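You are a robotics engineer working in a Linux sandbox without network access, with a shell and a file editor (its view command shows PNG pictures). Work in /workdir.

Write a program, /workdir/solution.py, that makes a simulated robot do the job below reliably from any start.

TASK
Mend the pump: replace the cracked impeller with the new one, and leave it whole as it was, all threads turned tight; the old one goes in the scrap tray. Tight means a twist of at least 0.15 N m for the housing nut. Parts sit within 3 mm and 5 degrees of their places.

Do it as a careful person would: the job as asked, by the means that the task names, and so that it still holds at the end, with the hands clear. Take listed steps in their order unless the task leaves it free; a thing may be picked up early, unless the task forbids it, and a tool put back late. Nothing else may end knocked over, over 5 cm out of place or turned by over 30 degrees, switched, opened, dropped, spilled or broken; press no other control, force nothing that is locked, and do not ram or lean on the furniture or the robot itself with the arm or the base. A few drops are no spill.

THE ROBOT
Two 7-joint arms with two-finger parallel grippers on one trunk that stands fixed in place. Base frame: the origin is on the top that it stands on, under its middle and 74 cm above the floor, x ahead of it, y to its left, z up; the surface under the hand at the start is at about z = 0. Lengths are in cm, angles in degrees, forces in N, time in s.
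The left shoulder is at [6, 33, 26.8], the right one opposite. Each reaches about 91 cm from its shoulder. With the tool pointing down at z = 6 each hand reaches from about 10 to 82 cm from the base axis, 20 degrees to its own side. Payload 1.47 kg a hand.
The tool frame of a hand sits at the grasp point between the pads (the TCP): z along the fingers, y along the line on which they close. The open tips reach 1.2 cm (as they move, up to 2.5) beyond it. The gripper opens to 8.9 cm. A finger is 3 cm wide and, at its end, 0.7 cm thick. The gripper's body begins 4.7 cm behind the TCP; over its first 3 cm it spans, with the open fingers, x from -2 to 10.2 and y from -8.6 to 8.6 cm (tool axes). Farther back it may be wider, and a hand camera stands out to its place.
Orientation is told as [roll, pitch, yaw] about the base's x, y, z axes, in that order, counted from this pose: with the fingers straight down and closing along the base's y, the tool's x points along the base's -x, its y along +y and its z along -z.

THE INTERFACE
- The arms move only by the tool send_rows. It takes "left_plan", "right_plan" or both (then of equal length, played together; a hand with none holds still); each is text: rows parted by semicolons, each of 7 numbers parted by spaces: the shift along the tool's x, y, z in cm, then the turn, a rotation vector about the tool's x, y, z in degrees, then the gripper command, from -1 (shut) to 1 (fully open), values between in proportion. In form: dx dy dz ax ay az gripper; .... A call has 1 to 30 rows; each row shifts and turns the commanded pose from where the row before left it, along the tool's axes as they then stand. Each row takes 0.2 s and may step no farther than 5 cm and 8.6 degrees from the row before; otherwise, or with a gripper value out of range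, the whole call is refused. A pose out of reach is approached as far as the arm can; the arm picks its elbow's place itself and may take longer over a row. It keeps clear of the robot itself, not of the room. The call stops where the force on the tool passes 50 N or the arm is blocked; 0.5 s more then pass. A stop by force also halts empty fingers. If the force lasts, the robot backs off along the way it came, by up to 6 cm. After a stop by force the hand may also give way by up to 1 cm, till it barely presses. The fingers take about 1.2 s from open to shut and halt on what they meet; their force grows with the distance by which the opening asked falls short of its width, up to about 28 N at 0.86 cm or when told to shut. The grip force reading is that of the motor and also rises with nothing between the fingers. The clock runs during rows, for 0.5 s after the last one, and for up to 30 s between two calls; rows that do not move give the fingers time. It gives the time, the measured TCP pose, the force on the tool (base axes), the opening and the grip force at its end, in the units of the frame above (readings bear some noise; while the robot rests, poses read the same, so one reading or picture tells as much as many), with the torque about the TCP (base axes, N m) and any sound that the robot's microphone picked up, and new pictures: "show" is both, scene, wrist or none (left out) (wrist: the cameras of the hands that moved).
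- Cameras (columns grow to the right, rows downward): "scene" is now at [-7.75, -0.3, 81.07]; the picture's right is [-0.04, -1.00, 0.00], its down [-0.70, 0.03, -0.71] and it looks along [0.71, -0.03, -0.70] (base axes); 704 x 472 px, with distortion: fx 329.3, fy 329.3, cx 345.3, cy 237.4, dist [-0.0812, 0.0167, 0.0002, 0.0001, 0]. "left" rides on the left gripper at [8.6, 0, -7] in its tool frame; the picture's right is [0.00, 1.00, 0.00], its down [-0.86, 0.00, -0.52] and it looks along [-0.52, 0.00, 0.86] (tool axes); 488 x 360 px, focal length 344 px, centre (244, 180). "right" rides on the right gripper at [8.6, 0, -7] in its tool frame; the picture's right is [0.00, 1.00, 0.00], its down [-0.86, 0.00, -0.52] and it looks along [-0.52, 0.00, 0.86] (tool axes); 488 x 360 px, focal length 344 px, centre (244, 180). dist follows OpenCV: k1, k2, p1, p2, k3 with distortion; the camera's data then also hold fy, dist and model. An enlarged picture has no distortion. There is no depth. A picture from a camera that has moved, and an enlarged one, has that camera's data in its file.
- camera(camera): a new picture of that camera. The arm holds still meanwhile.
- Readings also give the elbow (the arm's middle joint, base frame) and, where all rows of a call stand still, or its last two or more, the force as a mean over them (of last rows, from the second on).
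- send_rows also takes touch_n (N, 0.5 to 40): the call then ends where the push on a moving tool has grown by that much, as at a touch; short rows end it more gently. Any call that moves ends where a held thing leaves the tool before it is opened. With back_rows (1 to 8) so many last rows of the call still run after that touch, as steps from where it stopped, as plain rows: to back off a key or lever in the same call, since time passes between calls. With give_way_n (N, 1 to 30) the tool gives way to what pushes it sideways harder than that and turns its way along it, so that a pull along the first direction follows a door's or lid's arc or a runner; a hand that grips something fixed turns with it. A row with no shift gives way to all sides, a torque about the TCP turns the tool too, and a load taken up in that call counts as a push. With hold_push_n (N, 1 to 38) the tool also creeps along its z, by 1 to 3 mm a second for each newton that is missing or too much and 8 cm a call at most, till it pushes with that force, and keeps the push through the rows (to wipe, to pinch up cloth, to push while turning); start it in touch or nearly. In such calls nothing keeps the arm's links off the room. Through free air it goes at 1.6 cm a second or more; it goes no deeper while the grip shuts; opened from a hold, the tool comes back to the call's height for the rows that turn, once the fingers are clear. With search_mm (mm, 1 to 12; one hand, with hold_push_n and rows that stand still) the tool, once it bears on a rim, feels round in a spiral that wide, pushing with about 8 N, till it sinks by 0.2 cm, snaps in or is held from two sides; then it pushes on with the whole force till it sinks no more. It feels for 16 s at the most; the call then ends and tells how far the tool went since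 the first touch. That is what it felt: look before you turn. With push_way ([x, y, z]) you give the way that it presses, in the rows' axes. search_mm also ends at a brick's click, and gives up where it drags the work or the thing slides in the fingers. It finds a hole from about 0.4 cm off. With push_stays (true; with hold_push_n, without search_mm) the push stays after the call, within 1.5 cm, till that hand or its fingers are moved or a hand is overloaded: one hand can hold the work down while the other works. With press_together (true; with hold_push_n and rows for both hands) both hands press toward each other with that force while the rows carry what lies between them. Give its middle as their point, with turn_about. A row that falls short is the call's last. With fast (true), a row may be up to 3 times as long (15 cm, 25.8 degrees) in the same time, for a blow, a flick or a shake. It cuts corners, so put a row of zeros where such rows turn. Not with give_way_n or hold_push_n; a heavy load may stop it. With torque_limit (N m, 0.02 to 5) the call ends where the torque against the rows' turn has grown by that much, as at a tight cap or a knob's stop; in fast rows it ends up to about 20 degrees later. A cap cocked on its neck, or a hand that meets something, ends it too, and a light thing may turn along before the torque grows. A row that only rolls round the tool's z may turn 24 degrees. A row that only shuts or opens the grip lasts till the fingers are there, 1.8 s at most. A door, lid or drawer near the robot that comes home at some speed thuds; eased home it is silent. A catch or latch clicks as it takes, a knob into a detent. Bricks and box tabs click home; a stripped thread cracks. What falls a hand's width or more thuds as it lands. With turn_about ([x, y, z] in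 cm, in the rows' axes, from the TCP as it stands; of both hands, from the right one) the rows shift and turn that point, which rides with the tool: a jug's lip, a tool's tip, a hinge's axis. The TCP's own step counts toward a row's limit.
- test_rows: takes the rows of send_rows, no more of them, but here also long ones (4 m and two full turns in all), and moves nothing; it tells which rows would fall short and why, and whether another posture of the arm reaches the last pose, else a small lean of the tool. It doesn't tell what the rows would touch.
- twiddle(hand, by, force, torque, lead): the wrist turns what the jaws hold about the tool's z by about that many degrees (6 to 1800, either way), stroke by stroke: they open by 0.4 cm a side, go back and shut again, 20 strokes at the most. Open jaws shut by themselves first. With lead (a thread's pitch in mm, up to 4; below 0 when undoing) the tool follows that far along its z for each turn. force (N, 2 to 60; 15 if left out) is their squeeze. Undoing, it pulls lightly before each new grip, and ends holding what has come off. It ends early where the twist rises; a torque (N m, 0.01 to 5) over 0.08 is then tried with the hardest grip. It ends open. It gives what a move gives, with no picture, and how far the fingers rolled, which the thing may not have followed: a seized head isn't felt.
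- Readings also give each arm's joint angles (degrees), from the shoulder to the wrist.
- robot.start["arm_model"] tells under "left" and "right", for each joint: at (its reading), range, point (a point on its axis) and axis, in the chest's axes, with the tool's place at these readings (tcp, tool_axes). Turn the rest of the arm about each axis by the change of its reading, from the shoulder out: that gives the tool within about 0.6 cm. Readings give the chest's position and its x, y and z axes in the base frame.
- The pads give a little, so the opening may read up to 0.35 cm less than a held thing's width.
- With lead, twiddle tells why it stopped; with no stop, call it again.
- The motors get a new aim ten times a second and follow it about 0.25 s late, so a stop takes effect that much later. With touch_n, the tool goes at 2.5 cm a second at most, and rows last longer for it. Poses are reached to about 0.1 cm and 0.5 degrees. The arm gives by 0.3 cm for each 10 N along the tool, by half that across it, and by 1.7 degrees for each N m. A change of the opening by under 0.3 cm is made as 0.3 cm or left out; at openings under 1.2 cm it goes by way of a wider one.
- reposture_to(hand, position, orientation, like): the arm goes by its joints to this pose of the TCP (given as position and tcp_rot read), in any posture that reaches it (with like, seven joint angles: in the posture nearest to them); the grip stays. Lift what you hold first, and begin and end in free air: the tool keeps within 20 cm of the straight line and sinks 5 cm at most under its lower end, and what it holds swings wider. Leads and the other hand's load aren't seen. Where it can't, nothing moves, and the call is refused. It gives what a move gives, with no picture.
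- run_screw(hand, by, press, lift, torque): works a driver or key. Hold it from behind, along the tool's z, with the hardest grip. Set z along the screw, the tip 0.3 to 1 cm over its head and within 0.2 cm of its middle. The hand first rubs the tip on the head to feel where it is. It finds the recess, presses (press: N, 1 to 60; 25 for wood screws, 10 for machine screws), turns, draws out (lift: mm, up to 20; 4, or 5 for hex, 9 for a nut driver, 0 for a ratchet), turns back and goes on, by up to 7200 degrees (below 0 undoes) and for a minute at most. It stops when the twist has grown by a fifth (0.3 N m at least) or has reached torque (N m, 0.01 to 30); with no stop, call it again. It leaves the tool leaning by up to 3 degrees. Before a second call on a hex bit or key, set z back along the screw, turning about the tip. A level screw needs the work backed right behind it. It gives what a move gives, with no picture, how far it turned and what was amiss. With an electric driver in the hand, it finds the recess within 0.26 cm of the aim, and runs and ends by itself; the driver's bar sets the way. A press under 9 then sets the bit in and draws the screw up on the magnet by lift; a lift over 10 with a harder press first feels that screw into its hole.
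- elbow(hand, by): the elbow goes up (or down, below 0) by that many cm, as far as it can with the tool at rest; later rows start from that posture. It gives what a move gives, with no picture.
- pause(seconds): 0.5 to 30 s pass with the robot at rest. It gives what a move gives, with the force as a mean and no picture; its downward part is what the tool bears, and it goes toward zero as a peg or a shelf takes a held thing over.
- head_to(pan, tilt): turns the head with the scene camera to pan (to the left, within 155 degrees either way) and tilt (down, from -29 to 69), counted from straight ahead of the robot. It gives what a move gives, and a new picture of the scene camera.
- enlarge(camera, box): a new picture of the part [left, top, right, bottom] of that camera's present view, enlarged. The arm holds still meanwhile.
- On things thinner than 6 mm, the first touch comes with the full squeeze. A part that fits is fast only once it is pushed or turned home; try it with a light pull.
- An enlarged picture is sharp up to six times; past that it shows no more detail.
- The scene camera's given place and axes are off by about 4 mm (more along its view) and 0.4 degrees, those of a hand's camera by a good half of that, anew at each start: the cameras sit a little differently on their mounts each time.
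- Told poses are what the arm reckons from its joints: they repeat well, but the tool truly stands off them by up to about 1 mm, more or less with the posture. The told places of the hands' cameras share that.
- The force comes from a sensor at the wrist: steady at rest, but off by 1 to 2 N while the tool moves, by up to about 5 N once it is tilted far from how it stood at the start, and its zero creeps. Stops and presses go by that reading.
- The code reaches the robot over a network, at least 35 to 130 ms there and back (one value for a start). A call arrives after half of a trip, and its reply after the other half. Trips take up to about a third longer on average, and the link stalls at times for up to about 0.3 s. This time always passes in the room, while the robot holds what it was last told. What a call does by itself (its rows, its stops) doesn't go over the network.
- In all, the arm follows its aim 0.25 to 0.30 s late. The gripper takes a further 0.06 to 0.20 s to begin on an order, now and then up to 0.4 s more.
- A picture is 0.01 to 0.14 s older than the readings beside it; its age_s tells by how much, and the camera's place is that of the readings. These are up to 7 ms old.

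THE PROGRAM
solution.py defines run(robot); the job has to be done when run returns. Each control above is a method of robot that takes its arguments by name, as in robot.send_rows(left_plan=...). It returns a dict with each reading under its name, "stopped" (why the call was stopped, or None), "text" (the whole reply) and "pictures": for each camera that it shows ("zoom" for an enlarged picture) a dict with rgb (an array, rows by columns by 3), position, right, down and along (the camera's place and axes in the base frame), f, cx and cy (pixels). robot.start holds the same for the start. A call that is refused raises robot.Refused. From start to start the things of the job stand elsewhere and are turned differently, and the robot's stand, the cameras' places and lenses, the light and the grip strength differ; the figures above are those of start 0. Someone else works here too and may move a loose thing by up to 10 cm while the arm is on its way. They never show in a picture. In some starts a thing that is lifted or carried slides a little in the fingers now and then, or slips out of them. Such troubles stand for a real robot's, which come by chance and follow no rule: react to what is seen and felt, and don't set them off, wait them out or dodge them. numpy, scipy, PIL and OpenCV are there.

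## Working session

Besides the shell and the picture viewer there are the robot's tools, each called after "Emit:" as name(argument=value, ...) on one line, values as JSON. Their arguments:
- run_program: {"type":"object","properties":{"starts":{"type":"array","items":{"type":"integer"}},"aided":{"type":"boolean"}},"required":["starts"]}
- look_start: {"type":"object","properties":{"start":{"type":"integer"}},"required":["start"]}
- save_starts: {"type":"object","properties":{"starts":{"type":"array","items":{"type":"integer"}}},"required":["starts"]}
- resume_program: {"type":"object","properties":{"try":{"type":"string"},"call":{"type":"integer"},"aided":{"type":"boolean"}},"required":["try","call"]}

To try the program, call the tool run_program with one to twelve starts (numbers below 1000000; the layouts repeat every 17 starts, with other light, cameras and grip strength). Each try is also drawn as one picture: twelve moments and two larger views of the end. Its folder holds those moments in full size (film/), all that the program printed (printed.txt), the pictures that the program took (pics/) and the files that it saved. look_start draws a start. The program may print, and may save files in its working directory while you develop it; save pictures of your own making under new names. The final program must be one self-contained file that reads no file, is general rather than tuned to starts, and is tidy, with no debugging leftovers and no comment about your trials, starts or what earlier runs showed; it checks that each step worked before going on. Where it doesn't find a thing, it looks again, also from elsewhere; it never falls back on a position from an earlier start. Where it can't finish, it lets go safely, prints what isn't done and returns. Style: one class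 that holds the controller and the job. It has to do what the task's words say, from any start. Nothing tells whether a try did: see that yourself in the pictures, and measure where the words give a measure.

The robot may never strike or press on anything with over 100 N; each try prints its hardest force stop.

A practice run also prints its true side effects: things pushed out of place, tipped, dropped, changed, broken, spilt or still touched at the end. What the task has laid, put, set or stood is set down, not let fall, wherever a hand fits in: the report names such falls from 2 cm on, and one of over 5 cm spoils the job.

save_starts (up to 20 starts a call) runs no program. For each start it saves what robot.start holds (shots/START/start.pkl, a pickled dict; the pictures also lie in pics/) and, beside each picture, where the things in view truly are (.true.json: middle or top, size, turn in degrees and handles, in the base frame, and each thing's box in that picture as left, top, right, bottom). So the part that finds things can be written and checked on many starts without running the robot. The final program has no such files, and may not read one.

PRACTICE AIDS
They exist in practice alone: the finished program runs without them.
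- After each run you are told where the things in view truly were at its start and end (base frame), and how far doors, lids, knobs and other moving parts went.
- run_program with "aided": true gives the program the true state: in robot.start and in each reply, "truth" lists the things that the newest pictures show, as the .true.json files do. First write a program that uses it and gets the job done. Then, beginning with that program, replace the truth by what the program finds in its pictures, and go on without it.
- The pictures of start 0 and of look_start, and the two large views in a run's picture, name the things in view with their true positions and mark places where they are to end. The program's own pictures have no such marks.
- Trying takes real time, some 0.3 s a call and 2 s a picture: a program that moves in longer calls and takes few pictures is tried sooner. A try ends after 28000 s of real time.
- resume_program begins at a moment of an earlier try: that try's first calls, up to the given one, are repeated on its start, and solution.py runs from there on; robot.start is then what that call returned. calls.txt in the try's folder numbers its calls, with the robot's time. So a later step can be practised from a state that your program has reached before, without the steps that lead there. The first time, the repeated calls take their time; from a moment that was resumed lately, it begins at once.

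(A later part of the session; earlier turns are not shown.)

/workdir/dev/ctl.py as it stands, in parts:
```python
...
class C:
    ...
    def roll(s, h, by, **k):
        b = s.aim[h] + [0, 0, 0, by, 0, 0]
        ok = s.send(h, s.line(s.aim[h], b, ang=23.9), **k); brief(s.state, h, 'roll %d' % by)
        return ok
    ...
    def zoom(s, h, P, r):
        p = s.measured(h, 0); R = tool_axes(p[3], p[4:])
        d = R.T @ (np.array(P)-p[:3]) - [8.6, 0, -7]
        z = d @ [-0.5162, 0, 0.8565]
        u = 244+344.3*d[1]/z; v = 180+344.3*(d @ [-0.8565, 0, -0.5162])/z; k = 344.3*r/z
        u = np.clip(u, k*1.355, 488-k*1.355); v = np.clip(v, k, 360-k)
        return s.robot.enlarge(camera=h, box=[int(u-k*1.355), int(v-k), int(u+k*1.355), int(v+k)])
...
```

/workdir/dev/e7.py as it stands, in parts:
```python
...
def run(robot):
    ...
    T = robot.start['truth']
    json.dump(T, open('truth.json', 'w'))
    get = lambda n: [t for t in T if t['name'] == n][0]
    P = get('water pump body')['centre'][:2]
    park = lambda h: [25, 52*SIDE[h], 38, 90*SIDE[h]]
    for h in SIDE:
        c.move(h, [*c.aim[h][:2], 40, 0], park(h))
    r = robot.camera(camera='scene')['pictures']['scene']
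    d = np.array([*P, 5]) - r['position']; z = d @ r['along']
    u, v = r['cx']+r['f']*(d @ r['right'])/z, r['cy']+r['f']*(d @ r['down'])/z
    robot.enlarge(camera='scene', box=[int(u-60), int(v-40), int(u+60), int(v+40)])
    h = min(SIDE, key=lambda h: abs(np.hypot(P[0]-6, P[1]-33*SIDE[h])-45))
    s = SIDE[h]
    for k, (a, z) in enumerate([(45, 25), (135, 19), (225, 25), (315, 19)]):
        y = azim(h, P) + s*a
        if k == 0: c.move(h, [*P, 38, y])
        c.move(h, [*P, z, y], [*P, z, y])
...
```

View /tmp/m.png

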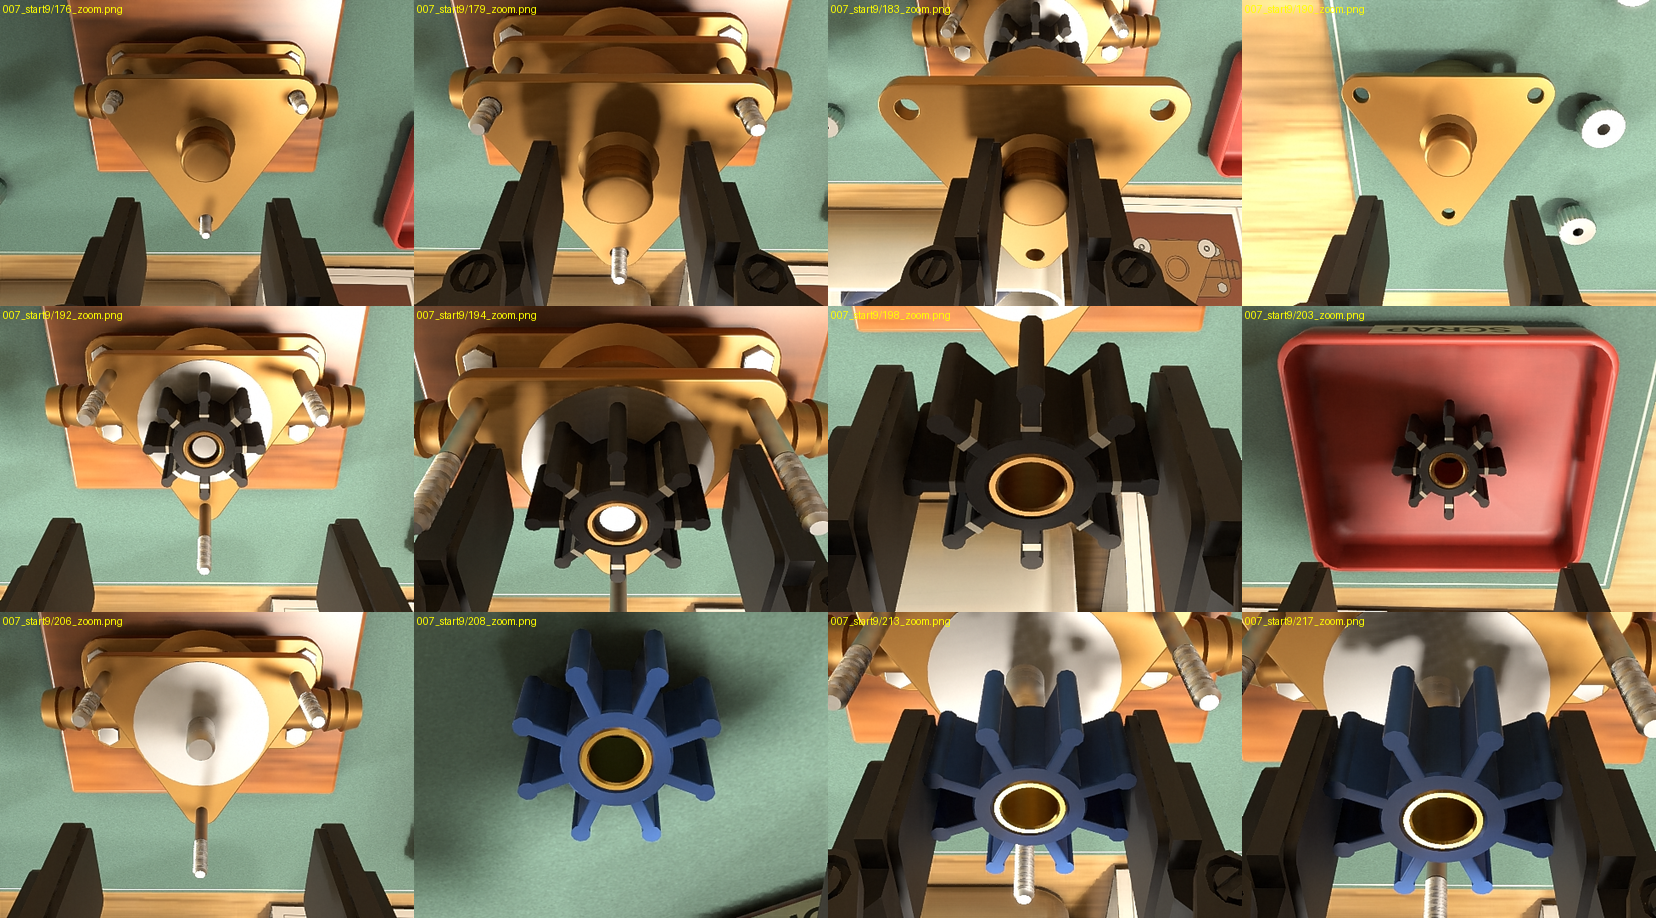

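```bash
cd /workdir; mkdir -p src; cat > src/geo.py <<'E'
"""Mends the pump: nuts and housing off, impeller swapped, housing and nuts back on.

Lengths are in cm and angles in degrees. A pose, of a hand or of a part, is
[x, y, z, yaw, lean about x, lean about y]; a hand's yaw counts whole turns.
A part's pose is that of the middle of its foot.
"""
import cv2
import numpy as np
from scipy.optimize import least_squares
from scipy.spatial.transform import Rotation

SIDE = {'left': 1, 'right': -1}
UP = np.array([0., 0., 1.])
FLIP = np.diag([-1., 1., -1.])      # the tool's axes at yaw 0, fingers down
ALL, FLAT, PLACE = [0, 1, 2, 3, 4, 5], [0, 1, 3], [0, 1]    # the free terms of a fit


# ---------------------------------------------------------------- geometry

def turn(vector):
    return Rotation.from_rotvec(vector, degrees=True).as_matrix()


def heading(angle):
    return np.stack([np.cos(np.radians(angle)), np.sin(np.radians(angle))], -1)


def bearing(vector):
    return np.degrees(np.arctan2(vector[1], vector[0]))


def nearest(angle, to, period=360.):
    """The angle, shifted by whole periods to lie nearest to another."""
    return angle - period * np.round((angle - to) / period)


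def apart(a, b):
    return float(np.hypot(a[0] - b[0], a[1] - b[1]))


def pose_at(place, z, yaw=0., lean=(0., 0.)):
    return np.array([place[0], place[1], z, yaw, lean[0], lean[1]], float)


def raised(pose, by):
    return pose + [0, 0, by, 0, 0, 0]


def axes(pose):
    return turn([pose[4], pose[5], 0]) @ turn([0, 0, pose[3]])


def tilt(pose):
    return float(np.hypot(pose[4], pose[5]))


def pose_of(place, rotation, yaw_near=0.):
    hinge = np.cross(UP, rotation[:, 2])
    sine = np.linalg.norm(hinge)
    lean = (hinge / sine if sine > 1e-9 else np.array([1., 0, 0])) \
        * np.degrees(np.arctan2(sine, rotation[2, 2]))
    yaw = bearing(turn(lean).T @ rotation[:, 0])
    return pose_at(place, place[2], nearest(yaw, yaw_near), lean)


def compose(a, b):
    """Pose b, given in the frame of pose a, in the frame that a is given in."""
    return pose_of(a[:3] + axes(a) @ b[:3], axes(a) @ axes(b), a[3] + b[3])


def inverse(pose):
    return pose_of(-pose[:3] @ axes(pose), axes(pose).T, -pose[3])


def finger_reach(width):
    """How far the finger tips stand beyond the TCP at this opening."""
    return float(np.interp(width, [0, 2.2, 3.6, 5.3, 6.7, 8.9], [2.47, 2.56, 2.49, 2.27, 1.98, 1.29]))


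E
cat > src/shapes.py <<'E'
# ---------------------------------------------------------------- the kit's shapes
# A shape is a list of upright convex prisms (outline, bottom, top); one without height is a mark.

def disc(radius, bottom, top, at=(0, 0)):
    return radius * heading(np.arange(0, 360, 10)) + at, bottom, top


def ring(radius, z, at=(0, 0)):
    return disc(radius, z + .02, z + .02, at)


def block(x, y, bottom, top, yaw=0.):
    corners = np.array([[x[0], y[0]], [x[1], y[0]], [x[1], y[1]], [x[0], y[1]]])
    return corners @ turn([0, 0, yaw])[:2, :2].T, bottom, top


def flange(corner, bottom, top):
    return np.vstack([stud + corner * heading(bearing(stud) + np.linspace(-60, 60, 9))
                      for stud in STUDS]), bottom, top


def shifted(shape, at, z):
    return [(outline + at, bottom + z, top + z) for outline, bottom, top in shape]


def fingers(width):
    """The fingers in the frame of the hand's pose."""
    low = -finger_reach(width)
    return [block((-1.5, 1.5), sorted([side * (width / 2), side * (width / 2 + 2.5)]), low, 6)
            for side in (1, -1)]


BOARD_TOP = .9
STUDS = 4.6 * heading(np.array([0., 120., 240.]))
# Heights over the pump's foot.
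PLATE_TOP, SHAFT_TOP, NUT_SEAT, STUD_TOP = 6.6, 8.6, 9.7, 10.9

NUT = [disc(1.12, .5, 1.9), disc(.75, 0, .5), ring(.32, 1.9)]
HOUSING = [disc(3.1, 0, 2.6), flange(.9, 2.6, 3.1), disc(1.1, 3.1, 4.8)] \
    + [ring(.37, 3.1, stud) for stud in STUDS]
IMPELLER = [disc(1.25, 0, 2.2), ring(.82, 2.2), ring(.62, 2.2)] \
    + [block((1.2, 2.2), (-.15, .15), 0, 2.2, yaw) for yaw in range(0, 360, 45)] \
    + [disc(.22, 0, 2.2, 2.28 * heading(yaw)) for yaw in range(0, 360, 45)]
BARE_PUMP = [flange(.9, 6, 6.5), disc(2.95, 6.5, PLATE_TOP), disc(.58, PLATE_TOP, SHAFT_TOP)] \
    + [disc(.3, 6.5, STUD_TOP - .3, stud) for stud in STUDS] \
    + [disc(.2, STUD_TOP - .3, STUD_TOP, stud) for stud in STUDS]


E
cat > src/vision.py <<'E'
# ---------------------------------------------------------------- seeing
# A view is a dict: a picture with its camera's place ('eye') and axes, and the shapes that
# stand in the way ('covers', each with its pose).

def view_of(picture, mount=np.zeros(6), covers=()):
    frame = np.column_stack([picture['right'], picture['down'], picture['along']]).astype(float)
    told = dict(picture, eye=np.array(picture['position'], float), frame=frame, covers=list(covers),
                image=cv2.GaussianBlur(np.sqrt(np.float32(picture['rgb']) + 10), (0, 0), .8))
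    return remounted(told, mount)


def remounted(view, mount):
    """The view with its camera shifted and turned about its own axes."""
    return dict(view, eye=view['eye'] + view['frame'] @ mount[:3], frame=view['frame'] @ turn(mount[3:]))


def project(view, points):
    local = (np.asarray(points, float) - view['eye']) @ view['frame']
    x, y = np.moveaxis(local[..., :2] / np.maximum(local[..., 2:], .1), -1, 0)
    if view.get('dist') is not None:
        k1, k2, p1, p2, k3 = view['dist']
        r2 = np.minimum(x * x + y * y, 3)
        bulge = 1 + r2 * (k1 + r2 * (k2 + r2 * k3))
        x, y = (x * bulge + 2 * p1 * x * y + p2 * (r2 + 2 * x * x),
                y * bulge + 2 * p2 * x * y + p1 * (r2 + 2 * y * y))
    return np.stack([view['cx'] + view['f'] * x, view['cy'] + view.get('fy', view['f']) * y], -1)


def in_frame(view, pixels, margin=3):
    size = np.array(view['rgb'].shape[1::-1])
    return ((pixels > margin) & (pixels < size - margin)).all(-1)


def sample(image, pixels):
    return cv2.remap(image, np.float32(pixels - .5), None, cv2.INTER_LINEAR, borderMode=cv2.BORDER_REPLICATE)


def ground(centre, z, half, cell):
    """A square grid of points at height z, indexed [x, y]."""
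    steps = np.arange(-round(half / cell), round(half / cell) + 1) * cell
    x, y = np.meshgrid(centre[0] + steps, centre[1] + steps, indexing='ij')
    return np.stack([x, y, np.full_like(x, z)], -1)


def blocked(prism, points, eye):
    """Which of the points the prism hides from the eye."""
    outline, bottom, top = prism
    side = np.roll(outline, -1, 0) - outline
    normals = np.vstack([np.c_[side[:, 1], -side[:, 0], np.zeros(len(side))], UP, -UP])
    limits = np.r_[(normals[:-2, :2] * outline).sum(1), top, -bottom]
    room, rate = limits - points @ normals.T, (eye - points) @ normals.T + 1e-12
    enter = np.where(rate < 0, room / rate, 0).max(1)
    leave = np.where(rate > 0, room / rate, 1).min(1)
    return np.maximum(enter, 0) < leave


def seen_edges(view, shape, pose, gap=.15):
    """Points on the edges that the view shows of the shape, and their directions, in its frame."""
    rotation = axes(pose)
    eye = (view['eye'] - pose[:3]) @ rotation
    found = []
    for owner, (outline, bottom, top) in enumerate(shape):
        side = np.roll(outline, -1, 0) - outline
        length = np.linalg.norm(side, axis=1)
        facing = (side[:, ::-1] * [1, -1] * (eye[:2] - outline)).sum(1) > 0
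        ends = np.cumsum(length)
        along = np.arange(gap / 2, ends[-1], gap)
        k = np.searchsorted(ends, along)
        way = side[k] / length[k, None]
        place = outline[k] + way * (along - ends[k] + length[k])[:, None]
        rims = [(top - .01, eye[2] > top), (bottom + .01, eye[2] < bottom)]
        for z, in_sight in rims if top > bottom else rims[:1]:
            found += [[*p, z, *w, 0, owner] for p, w, front in zip(place, way, facing[k])
                      if in_sight or front and top > bottom]
        found += [[*corner, z, 0, 0, 1, owner] for corner in outline[facing != np.roll(facing, 1)]
                  for z in np.arange(bottom + gap, top - gap / 2, gap)]
    found = np.array(found)
    points, world = found[:, :3], found[:, :3] @ rotation.T + pose[:3]
    keep = in_frame(view, project(view, world))
    for owner, prism in enumerate(shape):
        if prism[2] > prism[1]:
            keep &= ~blocked(prism, points, eye) | (found[:, 6] == owner)
    for cover, at in view['covers']:
        for prism in cover:
            keep &= ~blocked(prism, (world - at[:3]) @ axes(at), (view['eye'] - at[:3]) @ axes(at))
    return points[keep], found[keep, 3:6]


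def best_matches(view, shape, poses, radius, cell=.08, count=1):
    """Slides each of the poses over the level within the radius; gives the best (score, pose) pairs."""
    lows, highs = np.array([(p[0].min(), p[0].max()) for p in shape]).T
    size = max(highs.max(), -lows.min()) + 3
    level = np.mean([p[2] + max(prism[2] for prism in shape) * axes(p)[2, 2] * .8 for p in poses])
    grid = ground(poses[0], level, radius + size, cell)
    pixels = project(view, grid)
    scale = cell * view['f'] / np.linalg.norm(view['eye'] - poses[0][:3])
    flat = sample(cv2.GaussianBlur(view['image'], (0, 0), .4 * scale), pixels)
    gx, gy = cv2.Sobel(flat, -1, 0, 1, scale=1 / 8), cv2.Sobel(flat, -1, 1, 0, scale=1 / 8)
    field = np.dstack([(gx * gx - gy * gy).sum(2), 2 * (gx * gy).sum(2)])
    field *= (in_frame(view, pixels) / ((gx * gx + gy * gy).sum(2) + .1))[..., None]
    field = cv2.GaussianBlur(np.float32(field), (0, 0), .8)
    n = round(size / cell)
    offsets = ground((0, 0), 0, (len(grid) // 2 - n) * cell, cell)
    matches = []
    for pose in poses:
        points, ways = seen_edges(view, shape, pose, 2 * cell)
        if len(points) < 10:
            continue
        rays = np.stack([points, points + .01 * ways]) @ axes(pose).T + pose[:3] - view['eye']
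        start, end = (view['eye'] + rays * ((level - view['eye'][2]) / rays[..., 2:]))[..., :2]
        cells = np.clip(np.round((start - poses[0][:2]) / cell).astype(int) + n, 0, 2 * n)
        template = np.zeros((2 * n + 1, 2 * n + 1, 2), np.float32)
        np.add.at(template, tuple(cells.T), -heading(2 * bearing((end - start).T)) / len(points))
        score = cv2.matchTemplate(field, template, cv2.TM_CCORR)
        score[np.linalg.norm(offsets, axis=2) > radius] = -1
        for _ in range(count):
            peak = np.unravel_index(score.argmax(), score.shape)
            matches.append((float(score[peak]), pose + [*offsets[peak], 0, 0, 0]))
            score[np.linalg.norm(offsets - offsets[peak], axis=2) < 1] = -1
    return sorted(matches, key=lambda match: -match[0])


def edge_marks(view, shape, pose, reach):
    """Pairs the shape's edge points with the picture's edges that lie within reach of them."""
    points, ways = seen_edges(view, shape, pose)
    world = points @ axes(pose).T + pose[:3]
    pixels = project(view, world)
    along = project(view, world + .01 * ways @ axes(pose).T) - pixels
    along /= np.linalg.norm(along, axis=1, keepdims=True) + 1e-12
    across = along[:, ::-1] * [1, -1]
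    scale = view['f'] / ((world - view['eye']) @ view['frame'][:, 2])
    span = max(2.5, reach * scale.mean())
    steps = np.arange(-np.ceil(span) - 1, np.ceil(span) + 1.1, .5)
    line = pixels[:, None] + steps[:, None] * across[:, None]
    profile = sum(sample(view['image'], line + k * along[:, None]) for k in (-1, 0, 1)) / 3
    slope = np.linalg.norm(np.gradient(profile, .5, axis=1), axis=2)
    before, middle, after = slope[:, :-2], slope[:, 1:-1], slope[:, 2:]
    peak = (middle >= before) & (middle > after) & (middle > .15)
    merit = peak * middle / (middle + .6) * np.exp(-(steps[1:-1] / span) ** 2)
    at = np.arange(len(points)), merit.argmax(1)
    bend = np.minimum(before[at] - 2 * middle[at] + after[at], -1e-6)
    offset = steps[1:-1][at[1]] + np.clip((before[at] - after[at]) / bend / 4, -.25, .25)
    weight = peak[at] * middle[at] / (middle[at] + .4)
    return points, pixels + offset[:, None] * across, across / scale[:, None], weight


def fit(views, shape, pose, free, reaches=(.3, .15, .08, .05), calibrate=False):
    """Draws the shape onto the edges in the views, by the free terms of its pose and, on request,
    the camera's mount. Gives the pose, the share of its edges that are confirmed, and the mount."""
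    pose, mount = np.array(pose, float), np.zeros(6)

    def unpack(change):
        step = np.zeros(6)
        step[free] = change[:len(free)]
        rotation = turn([step[4], step[5], 0]) @ axes(pose) @ turn([0, 0, step[3]])
        return (pose_of(pose[:3] + step[:3], rotation, pose[3]),
                mount + change[len(free):] if calibrate else mount)

    def misses(at, on):
        rotation = axes(at)
        return np.concatenate([
            ((project(remounted(view, on), points @ rotation.T + at[:3]) - pixels) * across).sum(1)
            for view, (points, pixels, across, _) in zip(views, marks)])

    for reach in reaches:
        if any(len(seen_edges(view, shape, pose)[0]) < 12 for view in views):
            return pose, 0., mount
        marks = [edge_marks(remounted(view, mount), shape, pose, reach) for view in views]
        weight = np.concatenate([mark[3] for mark in marks])
        solved = least_squares(lambda change: np.r_[weight * misses(*unpack(change)), .003 * change],
                               np.zeros(len(free) + 6 * calibrate), loss='cauchy', f_scale=reach / 5,
                               diff_step=None, x_scale='jac', max_nfev=15)
        pose, mount = unpack(solved.x)
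    return pose, float(np.mean((np.abs(misses(pose, mount)) < .06) & (weight > 0))), mount


E
cat > dev/lib.py <<'E'
import json, glob, time, sys, os
from PIL import Image
for _f in ('geo', 'shapes', 'vision'):
    exec(compile(open(f'/workdir/src/{_f}.py').read(), f'/workdir/src/{_f}.py', 'exec'))
np.set_printoptions(precision=3, suppress=True, linewidth=160)
def load(path):
    c = json.load(open(path.replace('.png', '.json')))
    c['rgb'] = np.array(Image.open(path).convert('RGB'))
    return c
def draw(view, shape, pose, k=2, img=None, colour=(255, 0, 255)):
    im = cv2.resize(view['rgb'], None, fx=k, fy=k, interpolation=cv2.INTER_CUBIC) if img is None else img
    p, _ = seen_edges(view, shape, pose)
    for u, v in project(view, p @ axes(pose).T + pose[:3]) * k:
        cv2.circle(im, (int((u-.5)*8), int((v-.5)*8)), 7, colour, -1, cv2.LINE_AA, 3)
    return im
def sheet(ims, cols, out='/tmp/m.png'):
    h = max(i.shape[0] for i in ims); w = max(i.shape[1] for i in ims)
    S = np.zeros((h*((len(ims)+cols-1)//cols), w*cols, 3), np.uint8)
    for n, i in enumerate(ims): S[h*(n//cols):h*(n//cols)+i.shape[0], w*(n % cols):w*(n % cols)+i.shape[1]] = i
    Image.fromarray(S).save(out)
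E
cat > dev/t1.py <<'E'
from lib import *
def closed():
    s = shifted(HOUSING, (0, 0), PLATE_TOP)
    for st in STUDS: s += shifted(NUT, st, NUT_SEAT)
    return s
S = closed(); ims = []
for n in (0, 2, 4, 5, 10, 11, 13, 14, 15, 16):
    T = json.load(open(f'/workdir/runs/011_start{n}/truth.json'))
    t = [x for x in T if x['name'] == 'water pump body'][0]
    V = [view_of(load(f)) for f in sorted(glob.glob(f'/workdir/runs/011_start{n}/pics/*zoom.png'))[1:5]]
    t0 = time.time()
    g = np.array(t['centre'][:2]) + [1, -.7]
    m = best_matches(V[0], S, [pose_at(g, .9, y) for y in range(0, 120, 4)], 3, .1)
    t1 = time.time()
    ps = [fit([v], S, m[0][1], FLAT, (.5, .3, .15, .08, .05)) for v in V]
    t2 = time.time()
    p, q, mount = fit(V, S, np.mean([a[0] for a in ps], 0), FLAT, (.4, .3, .15, .08, .05), True)
    t3 = time.time()
    W = [remounted(v, mount) for v in V]
    ps2 = [fit([v], S, p, FLAT, (.08, .05)) for v in W]
    print(n, t['centre'][:2], t['yaw'], 'coarse %.2f' % m[0][0], m[0][1][FLAT], 'q', np.array([a[1] for a in ps]), '\n   ', p[FLAT], '%.2f' % q, mount, 'spread', np.std([a[0][FLAT] for a in ps], 0), np.std([a[0][FLAT] for a in ps2], 0), '%.1f %.1f %.1f' % (t1-t0, t2-t1, t3-t2))
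    if n in (0, 14): ims += [draw(W[i], S, p, 1.7) for i in (1, 3)]
sheet(ims, 2)
E
cd dev; python3 t1.py
```

```text
0 [60.0, -1.0] 180.0 coarse 0.60 [59.6 -0.9 28. ] q [0.78  0.858 0.581 0.496] 
    [59.864 -0.915 35.859] 0.84 [-0.771  0.275  0.063 -0.011  3.218 -5.149] spread [0.182 0.177 1.555] [0.024 0.004 0.07 ] 0.3 0.4 0.4
2 [26.0, 0.0] -90.0 coarse 0.54 [25.7 -0.1  0. ] q [0.776 0.672 0.758 0.799] 
    [26.005  0.005 29.727] 0.85 [ -4.025   1.075   0.469  -0.122  15.261 -25.516] spread [0.187 0.178 0.188] [0.007 0.008 0.072] 0.2 0.4 0.5
4 [60.0, -1.0] 180.0 coarse 0.57 [59.9 -1.4 32. ] q [0.688 0.649 0.395 0.483] 
    [60.108 -1.093 22.801] 0.85 [ 1.323  0.012 -0.344 -0.042 -3.491  6.258] spread [0.153 0.153 2.056] [0.016 0.015 0.072] 0.2 0.4 0.5
5 [31.0, 0.0] -90.0 coarse 0.60 [30.9  0.1  0. ] q [0.804 0.773 0.828 0.76 ] 
    [ 31.038   0.05  -18.304] 0.87 [ 2.773  0.371  0.384  0.038 -9.545 15.786] spread [0.061 0.056 0.072] [0.005 0.002 0.067] 0.2 0.4 0.5
10 [31.0, -15.0] -90.0 coarse 0.57 [ 31. -15.   0.] q [0.861 0.793 0.806 0.828] 
    [ 31.056 -15.012 -16.451] 0.87 [ 2.522  0.364  0.022  0.06  -8.551 14.173] spread [0.046 0.048 0.188] [0.012 0.003 0.116] 0.2 0.4 0.4
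11 [60.0, -1.0] 180.0 coarse 0.58 [60.  -0.5 28. ] q [0.863 0.451 0.333 0.859] 
    [60.125 -1.072 22.905] 0.86 [ 0.81   0.099  0.078  0.086 -3.941  6.196] spread [0.213 0.168 1.57 ] [0.011 0.013 0.04 ] 0.2 0.4 0.5
13 [31.0, -10.0] -90.0 coarse 0.56 [30.7 -9.8  0. ] q [0.832 0.803 0.813 0.868] 
    [ 30.994  -9.961 -17.14 ] 0.85 [ 2.435  0.534  0.165  0.109 -8.868 14.894] spread [0.146 0.137 0.22 ] [0.003 0.002 0.071] 0.2 0.4 0.4
14 [26.0, -10.0] -90.0 coarse 0.57 [26.1 -9.9  0. ] q [0.722 0.724 0.697 0.648] 
    [ 26.03   -9.959 -24.26 ] 0.84 [  3.528   0.599   0.078  -0.107 -12.563  20.828] spread [0.06  0.042 0.068] [0.011 0.014 0.165] 0.2 0.4 0.5
15 [60.0, -1.0] 180.0 coarse 0.56 [60.1 -0.8 28. ] q [0.725 0.697 0.723 0.667] 
    [60.105 -1.098 25.181] 0.86 [ 0.597 -0.044 -0.405 -0.074 -2.392  4.126] spread [0.123 0.084 0.072] [0.016 0.006 0.045] 0.2 0.4 0.5
16 [26.0, -15.0] -90.0 coarse 0.56 [ 26.2 -14.8   0. ] q [0.822 0.725 0.776 0.828] 
    [ 25.939 -14.962  13.568] 0.81 [ -2.204   0.193  -0.038   0.163   6.757 -11.648] spread [0.206 0.181 0.186] [0.002 0.006 0.131] 0.2 0.4 0.5
```

View /tmp/m.png

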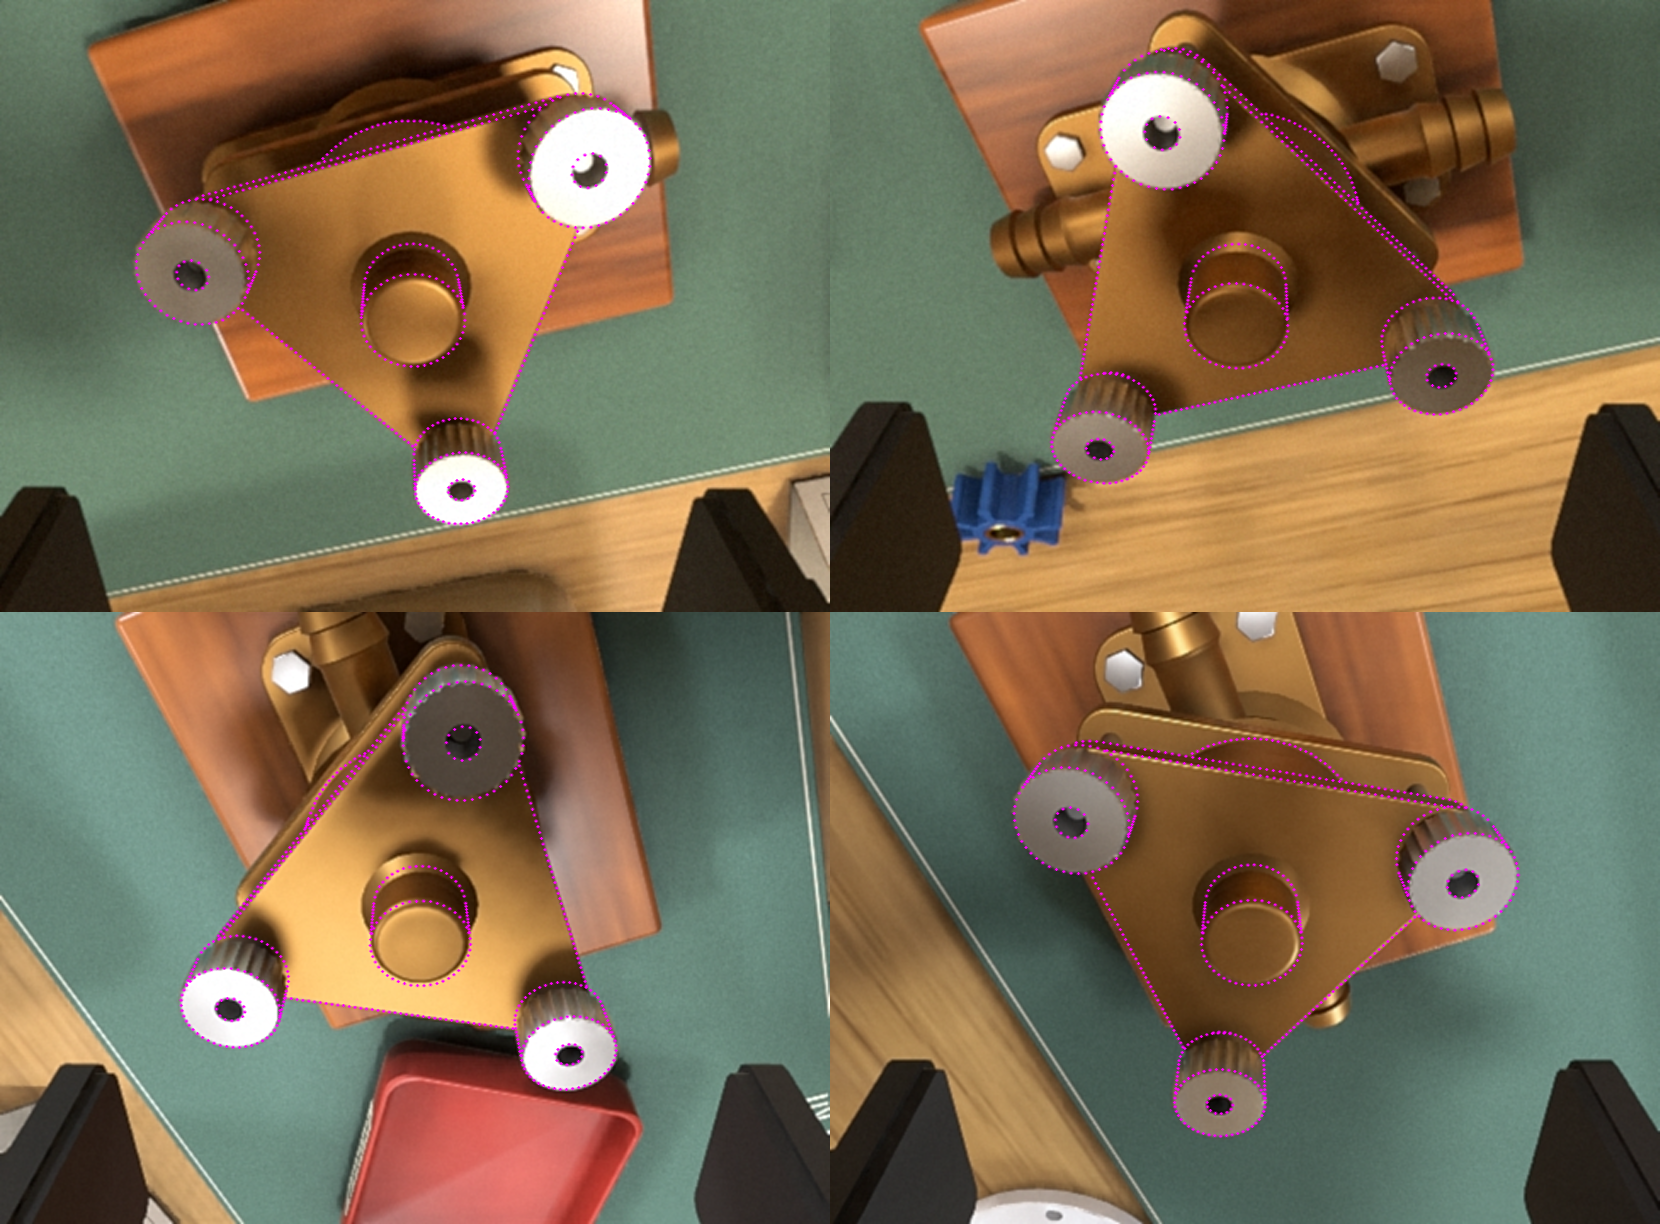

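```bash
cd /workdir; python3 - <<'E'
s=open('src/vision.py').read()
i=s.index("    for reach in reaches:\n")
s=s[:i]+'''    size = len(free) + 6 * calibrate
    stiffness = np.r_[np.full(len(free), 1e-4), np.full(6 * calibrate, .3)]
    for reach in reaches:
        marks = [edge_marks(remounted(view, mount), shape, pose, reach) for view in views]
        if any(mark is None for mark in marks):
            return pose, 0., mount
        weight = np.concatenate([mark[3] for mark in marks])
        miss, change = misses(pose, mount), np.zeros(size)
        slopes = np.column_stack([(misses(*unpack(step)) - miss) * 100 for step in np.eye(size) / 100])
        pull = stiffness * np.r_[np.zeros(len(free)), mount][:size]
        for spread in reach * np.array([1, .5, .3, .3, .3]):
            trust = weight / (1 + ((miss + slopes @ change) / spread) ** 2)
            change = -np.linalg.solve(slopes.T * trust @ slopes + np.diag(stiffness),
                                      slopes.T @ (trust * miss) + pull)
        pose, mount = unpack(change)
    return pose, float(np.mean((np.abs(misses(pose, mount)) < .06) & (weight > 0))), mount


'''
s=s.replace('''    points, ways = seen_edges(view, shape, pose)
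    world =''','''    points, ways = seen_edges(view, shape, pose)
    if len(points) < 12:
        return None
    world =''')
open('src/vision.py','w').write(s)
s=open('src/geo.py').read().replace("from scipy.optimize import least_squares\n","")
open('src/geo.py','w').write(s)
E
cat >> dev/lib.py <<'E'
def audit(cases, names=None):
    """cases: (view, shape, pose). Per prism and rim: radial and height offsets of the picture's edges."""
    acc = {}
    for v, S, p in cases:
        m = edge_marks(v, S, p, .12)
        if m is None: continue
        pts, px, ac, w = m
        R = axes(p); f = lambda q: ((project(v, q @ R.T + p[:3]) - px)*ac).sum(1)
        r0 = f(pts)
        for k, (o, b, t) in enumerate(S):
            side = np.roll(o, -1, 0)-o; L = np.linalg.norm(side, axis=1); n = side[:, ::-1]*[1, -1]/L[:, None]
            d = pts[:, :2] @ n.T - (n*o).sum(1); on = np.abs(d.max(1)) < 1e-4
            N = np.c_[n[d.argmax(1)], np.zeros(len(pts))]
            for tag, sel in (('top', np.abs(pts[:, 2]-t+.01) < 1e-4), ('bot', (np.abs(pts[:, 2]-b-.01) < 1e-4) & (t > b)), ('sil', (pts[:, 2] > b+.02) & (pts[:, 2] < t-.02))):
                i = on & sel
                if i.any(): acc.setdefault((names[k] if names else k, tag), []).append(np.c_[r0, (f(pts+.01*N)-r0)*100, (f(pts+[0, 0, .01])-r0)*100, w][i])
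    for key, a in acc.items():
        a = np.vstack(a); x = np.zeros(2)
        for _ in range(10):
            w = a[:, 3]/(1+((a[:, 0]+a[:, 1:3] @ x)/.03)**2)
            x = -np.linalg.solve(a[:, 1:3].T*w @ a[:, 1:3]+np.eye(2)*.05, a[:, 1:3].T @ (w*a[:, 0]))
        print(key, len(a), 'dr %.3f dz %.3f' % tuple(x), 'inl %.2f w %.2f' % (np.mean((np.abs(a[:, 0]+a[:, 1:3] @ x) < .04) & (a[:, 3] > 0)), a[:, 3].mean()))
E
cd dev; sed -i 's/^S = closed(); ims = \[\]/S = closed(); ims = []; C = []/; s/^    if n in (0, 14).*/    C += [(w, S, p) for w in W]/; s/^sheet.*/audit(C, ["cyl","flange","knob"]+["hole"]*3+["nut","collar","nuthole"]*3)/' t1.py; python3 t1.py | grep -v coarse
```

```text
    [59.976 -0.99  29.808] 0.84 [ 0.124  0.223  0.055 -0.094  0.041  0.001] spread [0.151 0.166 1.665] [0.02  0.007 0.041] 0.2 0.2 0.1
    [25.971  0.007 -0.044] 0.87 [ 0.149  0.215 -0.077 -0.03   0.039 -0.004] spread [0.188 0.197 0.034] [0.012 0.01  0.055] 0.2 0.1 0.1
    [59.98  -1.014 30.103] 0.78 [ 0.252 -0.041 -0.352  0.056  0.099  0.016] spread [0.145 0.145 2.041] [0.011 0.023 0.091] 0.2 0.2 0.1
    [31.008  0.062  0.129] 0.87 [ 0.067 -0.029  0.153  0.006 -0.004 -0.013] spread [0.061 0.057 0.057] [0.01  0.005 0.054] 0.2 0.2 0.1
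    [ 31.052 -14.965   0.11 ] 0.87 [ 0.066  0.024 -0.162  0.027 -0.01  -0.017] spread [0.046 0.048 0.144] [0.012 0.003 0.101] 0.2 0.1 0.1
    [60.01  -0.967 30.154] 0.83 [-0.273  0.055  0.045  0.037 -0.141 -0.037] spread [0.222 0.167 1.554] [0.013 0.01  0.043] 0.2 0.2 0.2
    [30.977 -9.983  0.196] 0.86 [-0.07   0.202 -0.006  0.037  0.049  0.044] spread [0.149 0.143 0.198] [0.006 0.011 0.034] 0.2 0.1 0.1
    [26.047 -9.961  0.063] 0.85 [-0.074  0.025 -0.274  0.054 -0.027 -0.003] spread [0.063 0.038 0.053] [0.016 0.011 0.151] 0.2 0.1 0.1
    [60.028 -1.035 29.979] 0.88 [-0.1   -0.041 -0.397 -0.014 -0.027  0.001] spread [0.122 0.084 0.06 ] [0.015 0.004 0.076] 0.2 0.1 0.1
    [ 25.964 -14.968   0.039] 0.82 [-0.199 -0.088 -0.174  0.11  -0.101 -0.027] spread [0.206 0.184 0.151] [0.004 0.01  0.127] 0.2 0.2 0.1
('cyl', 'bot') 879 dr -0.029 dz -0.046 inl 0.77 w 0.75
('flange', 'top') 5124 dr -0.007 dz -0.005 inl 0.86 w 0.78
('flange', 'bot') 2193 dr -0.026 dz -0.191 inl 0.64 w 0.75
('knob', 'top') 1840 dr -0.031 dz -0.059 inl 0.72 w 0.77
('knob', 'bot') 839 dr -0.009 dz 0.280 inl 0.84 w 0.68
('knob', 'sil') 800 dr 0.007 dz 0.000 inl 0.74 w 0.66
('nut', 'top') 5640 dr -0.026 dz 0.019 inl 0.86 w 0.80
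('nut', 'bot') 2563 dr -0.016 dz 0.061 inl 0.57 w 0.69
('nut', 'sil') 1920 dr 0.013 dz 0.000 inl 0.63 w 0.76
('nuthole', 'top') 1560 dr -0.006 dz 0.025 inl 0.89 w 0.87
('cyl', 'sil') 43 dr -0.014 dz 0.000 inl 0.74 w 0.72
('flange', 'sil') 3 dr 0.008 dz -0.000 inl 1.00 w 0.83
('collar', 'bot') 47 dr 0.012 dz -0.041 inl 0.79 w 0.51
```

```bash
cd /workdir; python3 - <<'E'
s=open('src/shapes.py').read()
i=s.index("NUT = [")
s=s[:i]+'''NUT = [disc(1.1, .55, 1.92), disc(.75, 0, .55), ring(.315, 1.92)]
HOUSING = [disc(3.07, 0, 2.4), flange(.89, 2.4, 3.1), disc(1.35, 3.1, 3.4), disc(1.09, 3.4, 4.75)] \\
    + [ring(.37, 3.1, stud) for stud in STUDS]
IMPELLER = [disc(1.25, 0, 2.2), ring(.82, 2.2), ring(.62, 2.2)] \\
    + [block((1.2, 2.2), (-.15, .15), 0, 2.2, yaw) for yaw in range(0, 360, 45)] \\
    + [disc(.22, 0, 2.2, 2.28 * heading(yaw)) for yaw in range(0, 360, 45)]
BARE_PUMP = [block((-6.5, 6.5), (-8, 8), 0, 1.8), flange(.9, 5.8, 6.5), disc(2.95, 6.5, PLATE_TOP), disc(.58, PLATE_TOP, SHAFT_TOP)] \\
    + [disc(.3, 6.5, STUD_TOP - .3, stud) for stud in STUDS] \\
    + [disc(.2, STUD_TOP - .3, STUD_TOP, stud) for stud in STUDS]
TRAY = [(np.vstack([corner + 1.2 * heading(yaw + np.linspace(0, 90, 7)) for corner, yaw in
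                    (((4.3, 5.3), 0), ((-4.3, 5.3), 90), ((-4.3, -5.3), 180), ((4.3, -5.3), 270))]), 0, 2.8)]


'''
open('src/shapes.py','w').write(s)
E
cat > dev/t2.py <<'E'
from lib import *
def closed(nuts=True):
    s = shifted(HOUSING, (0, 0), PLATE_TOP)
    for st in STUDS if nuts else []: s += shifted(NUT, st, NUT_SEAT)
    return s
S = closed(); C = []; CI = []; ims = []; mounts = {}
for n in (0, 2, 4, 5, 10, 11, 13, 14, 15, 16):
    T = json.load(open(f'/workdir/runs/011_start{n}/truth.json'))
    t = [x for x in T if x['name'] == 'water pump body'][0]
    F = sorted(glob.glob(f'/workdir/runs/011_start{n}/pics/*zoom.png'))
    V = [view_of(load(f)) for f in F[1:5]]
    p, q, mount = fit(V, S, pose_at(t['centre'], .9, t['yaw']+90), FLAT, (.5, .4, .3, .15, .08, .05), True)
    W = [remounted(v, mount) for v in V]
    for z in (1.2, 1.4, 1.6, 1.8, 2, 2.2):
        B = [block((-6.5, 6.5), (-8, 8), 0, z)]
        C.append((z, np.mean([fit([w], B, p, [], [.01])[1] if 0 else np.mean((lambda m: m[3] > 0)(edge_marks(w, B, p, .03))) for w in W[:2]])))
    CI += [(w, BARE_PUMP[:2]+S, p) for w in W]
    t = [x for x in T if x['name'] == 'impeller'][0]
    for f in F[5:7]:
        v = view_of(load(f)); t0 = time.time()
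        g = np.array(t['centre'][:2])+[.6, .5]
        best = []
        for lean in [(0, 0)]+list(18*heading(np.arange(0, 360, 60))):
            m = best_matches(v, IMPELLER, [pose_at(g, .7, y, lean) for y in range(0, 45, 9)], 2, .1)[0]
            best.append((m[0],)+fit([v], IMPELLER, m[1], ALL)[:2])
        b = max(best, key=lambda b: b[2])
        print(n, t['centre'], t['tilt'], '|', b[1][:3]+1.1*axes(b[1])[:, 2], 'yaw %.1f tilt %.1f' % (b[1][3] % 45, tilt(b[1])), np.round([x[0] for x in best], 2), np.round([x[2] for x in best], 2), '%.1f' % (time.time()-t0))
        mounts.setdefault('imp', []).append((v, IMPELLER, b[1]))
    if n in (0, 16): ims += [draw(W[0], BARE_PUMP+S, p, 1.7), draw(v, IMPELLER, b[1], 1.7)]
C = np.array(C); print([(z, round(C[C[:, 0] == z, 1].mean(), 2)) for z in np.unique(C[:, 0])])
audit(CI, ['base', 'low', 'cyl', 'flange', 'kring', 'knob']+['hole']*3+['nut', 'collar', 'nuthole']*3)
audit(mounts['imp'], ['hub', 'bush', 'bore']+['vane']*8+['bulb']*8)
sheet(ims, 2)
E
cd dev; python3 t2.py
```

```text
0 [75.0, 12.6, 1.9] 19 | [74.859 12.668  2.073] yaw 36.9 tilt 19.1 [0.33 0.16 0.17 0.29 0.61 0.36 0.27] [0.74 0.55 0.54 0.62 0.98 0.95 0.5 ] 0.5
0 [75.0, 12.6, 1.9] 19 | [75.06  12.536  2.082] yaw 36.8 tilt 19.0 [0.38 0.32 0.42 0.28 0.62 0.31 0.25] [0.71 0.61 0.63 0.75 0.98 0.61 0.61] 0.5
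2 [7.3, 13.4, 1.1] 0 | [ 7.44  13.533  1.073] yaw 20.7 tilt 0.2 [0.51 0.28 0.43 0.27 0.3  0.35 0.32] [0.98 0.79 0.95 0.97 0.7  0.66 0.77] 0.5
2 [7.3, 13.4, 1.1] 0 | [ 7.301 13.541  1.114] yaw 20.7 tilt 0.5 [0.59 0.33 0.33 0.4  0.33 0.36 0.38] [0.93 0.63 0.71 0.84 0.83 0.94 0.91] 0.5
4 [75.5, 13.1, 1.7] 16 | [75.465 13.465  1.71 ] yaw 41.3 tilt 15.7 [0.43 0.18 0.22 0.32 0.48 0.35 0.33] [0.96 0.53 0.62 0.72 0.97 0.84 0.62] 0.5
4 [75.5, 13.1, 1.7] 16 | [75.071 13.119  1.75 ] yaw 41.3 tilt 15.9 [0.37 0.35 0.42 0.29 0.46 0.39 0.25] [0.99 0.62 0.72 0.71 0.98 0.7  0.54] 0.5
5 [15.3, 15.0, 1.1] 0 | [15.268 15.53   0.563] yaw 39.5 tilt 0.8 [0.43 0.3  0.37 0.28 0.34 0.31 0.32] [0.97 0.97 0.97 0.98 0.7  0.87 0.96] 0.5
5 [15.3, 15.0, 1.1] 0 | [14.807 15.359  0.538] yaw 39.4 tilt 0.6 [0.49 0.34 0.26 0.34 0.26 0.3  0.36] [0.95 0.61 0.94 0.76 0.95 0.71 0.95] 0.5
10 [16.1, -3.9, 1.6] 12 | [16.063 -3.806  1.586] yaw 12.7 tilt 11.7 [0.42 0.29 0.3  0.22 0.25 0.42 0.46] [0.98 0.79 0.63 0.57 0.55 0.97 0.98] 0.5
10 [16.1, -3.9, 1.6] 12 | [16.001 -3.865  1.578] yaw 12.6 tilt 12.0 [0.48 0.23 0.19 0.28 0.25 0.42 0.46] [0.99 0.61 0.58 0.71 0.58 0.99 0.98] 0.5
11 [69.4, 13.9, 1.6] 13 | [69.381 13.805  1.75 ] yaw 18.3 tilt 12.0 [0.49 0.22 0.26 0.35 0.55 0.35 0.36] [0.98 0.55 0.58 0.67 0.98 0.99 0.8 ] 0.5
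11 [69.4, 13.9, 1.6] 13 | [69.568 13.841  1.724] yaw 18.3 tilt 12.2 [0.5  0.35 0.52 0.34 0.51 0.36 0.33] [0.97 0.67 0.72 0.76 0.97 0.97 0.57] 0.5
13 [12.7, 6.5, 1.1] 0 | [12.645  6.34   0.783] yaw 40.9 tilt 0.4 [0.44 0.3  0.36 0.27 0.3  0.32 0.33] [0.97 0.96 0.9  0.96 0.97 0.96 0.96] 0.5
13 [12.7, 6.5, 1.1] 0 | [12.85   6.394  0.788] yaw 40.9 tilt 0.2 [0.48 0.35 0.29 0.4  0.26 0.3  0.35] [0.94 0.73 0.94 0.94 0.94 0.94 0.93] 0.5
14 [9.4, 0.4, 1.1] 0 | [9.861 0.373 1.011] yaw 36.9 tilt 0.2 [0.59 0.3  0.49 0.28 0.34 0.38 0.34] [0.97 0.8  0.97 0.88 0.57 0.96 0.96] 0.5
14 [9.4, 0.4, 1.1] 0 | [9.632 0.709 0.983] yaw 36.9 tilt 0.2 [0.63 0.35 0.29 0.44 0.3  0.33 0.42] [0.97 0.61 0.58 0.96 0.92 0.69 0.97] 0.5
15 [74.8, 12.5, 1.9] 21 | [74.539 12.346  2.112] yaw 16.1 tilt 20.9 [0.33 0.15 0.17 0.29 0.59 0.32 0.3 ] [0.78 0.48 0.41 0.54 0.98 0.76 0.57] 0.5
15 [74.8, 12.5, 1.9] 21 | [74.84  12.218  2.119] yaw 15.9 tilt 20.5 [0.35 0.33 0.41 0.28 0.57 0.35 0.26] [0.6  0.52 0.56 0.96 0.98 0.61 0.52] 0.5
16 [22.3, -1.0, 2.0] 0 | [21.957 -1.041  1.912] yaw 16.8 tilt 1.1 [0.62 0.34 0.46 0.28 0.29 0.39 0.36] [0.97 0.56 0.9  0.63 0.59 0.62 0.72] 0.5
16 [22.3, -1.0, 2.0] 0 | [22.189 -1.251  1.92 ] yaw 16.8 tilt 1.1 [0.61 0.32 0.31 0.39 0.28 0.31 0.41] [0.97 0.58 0.54 0.97 0.58 0.54 0.65] 0.5
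[(np.float64(1.2), np.float64(0.71)), (np.float64(1.4), np.float64(0.75)), (np.float64(1.6), np.float64(0.8)), (np.float64(1.8), np.float64(0.84)), (np.float64(2.0), np.float64(0.85)), (np.float64(2.2), np.float64(0.86))]
('base', 'top') 7740 dr 0.013 dz 0.146 inl 0.70 w 0.73
('low', 'top') 2834 dr -0.005 dz 0.039 inl 0.65 w 0.78
('low', 'bot') 2596 dr 0.004 dz 0.063 inl 0.89 w 0.76
('low', 'sil') 314 dr 0.007 dz -0.000 inl 0.76 w 0.77
('cyl', 'bot') 817 dr -0.012 dz -0.026 inl 0.88 w 0.73
('flange', 'top') 5184 dr -0.004 dz 0.008 inl 0.90 w 0.78
('flange', 'bot') 2377 dr -0.006 dz 0.050 inl 0.75 w 0.66
('kring', 'top') 1487 dr 0.037 dz -0.258 inl 0.69 w 0.61
('kring', 'bot') 1002 dr 0.042 dz -0.010 inl 0.94 w 0.75
('kring', 'sil') 80 dr 0.037 dz -0.000 inl 0.90 w 0.73
('knob', 'top') 1840 dr -0.017 dz -0.014 inl 0.75 w 0.76
('knob', 'bot') 847 dr 0.006 dz 0.009 inl 0.93 w 0.69
('knob', 'sil') 640 dr 0.015 dz -0.000 inl 0.77 w 0.68
('nut', 'top') 5520 dr -0.011 dz 0.003 inl 0.93 w 0.81
('nut', 'bot') 2509 dr 0.015 dz 0.129 inl 0.70 w 0.70
('nut', 'sil') 1920 dr 0.008 dz -0.000 inl 0.47 w 0.78
('nuthole', 'top') 1560 dr 0.001 dz 0.006 inl 0.96 w 0.87
('base', 'bot') 461 dr 0.020 dz 0.320 inl 0.67 w 0.77
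('base', 'sil') 221 dr -0.061 dz -0.000 inl 0.67 w 0.73
('collar', 'bot') 169 dr 0.038 dz -0.004 inl 0.92 w 0.56
('cyl', 'sil') 20 dr 0.005 dz -0.000 inl 0.90 w 0.64
('flange', 'sil') 19 dr 0.015 dz 0.000 inl 1.00 w 0.82
('hub', 'top') 720 dr 0.052 dz -0.024 inl 0.91 w 0.77
('hub', 'bot') 139 dr 0.048 dz 0.032 inl 0.97 w 0.73
('hub', 'sil') 97 dr 0.054 dz -0.000 inl 0.80 w 0.78
('bush', 'top') 680 dr -0.003 dz -0.006 inl 0.90 w 0.82
('bore', 'top') 520 dr 0.017 dz -0.059 inl 0.97 w 0.83
('vane', 'top') 1920 dr 0.009 dz 0.001 inl 0.97 w 0.75
('vane', 'bot') 436 dr 0.009 dz 0.030 inl 0.98 w 0.74
('bulb', 'top') 1080 dr 0.009 dz 0.015 inl 0.94 w 0.75
('bulb', 'sil') 2706 dr 0.003 dz 0.000 inl 0.94 w 0.76
('bulb', 'bot') 404 dr -0.002 dz -0.013 inl 0.99 w 0.79
```

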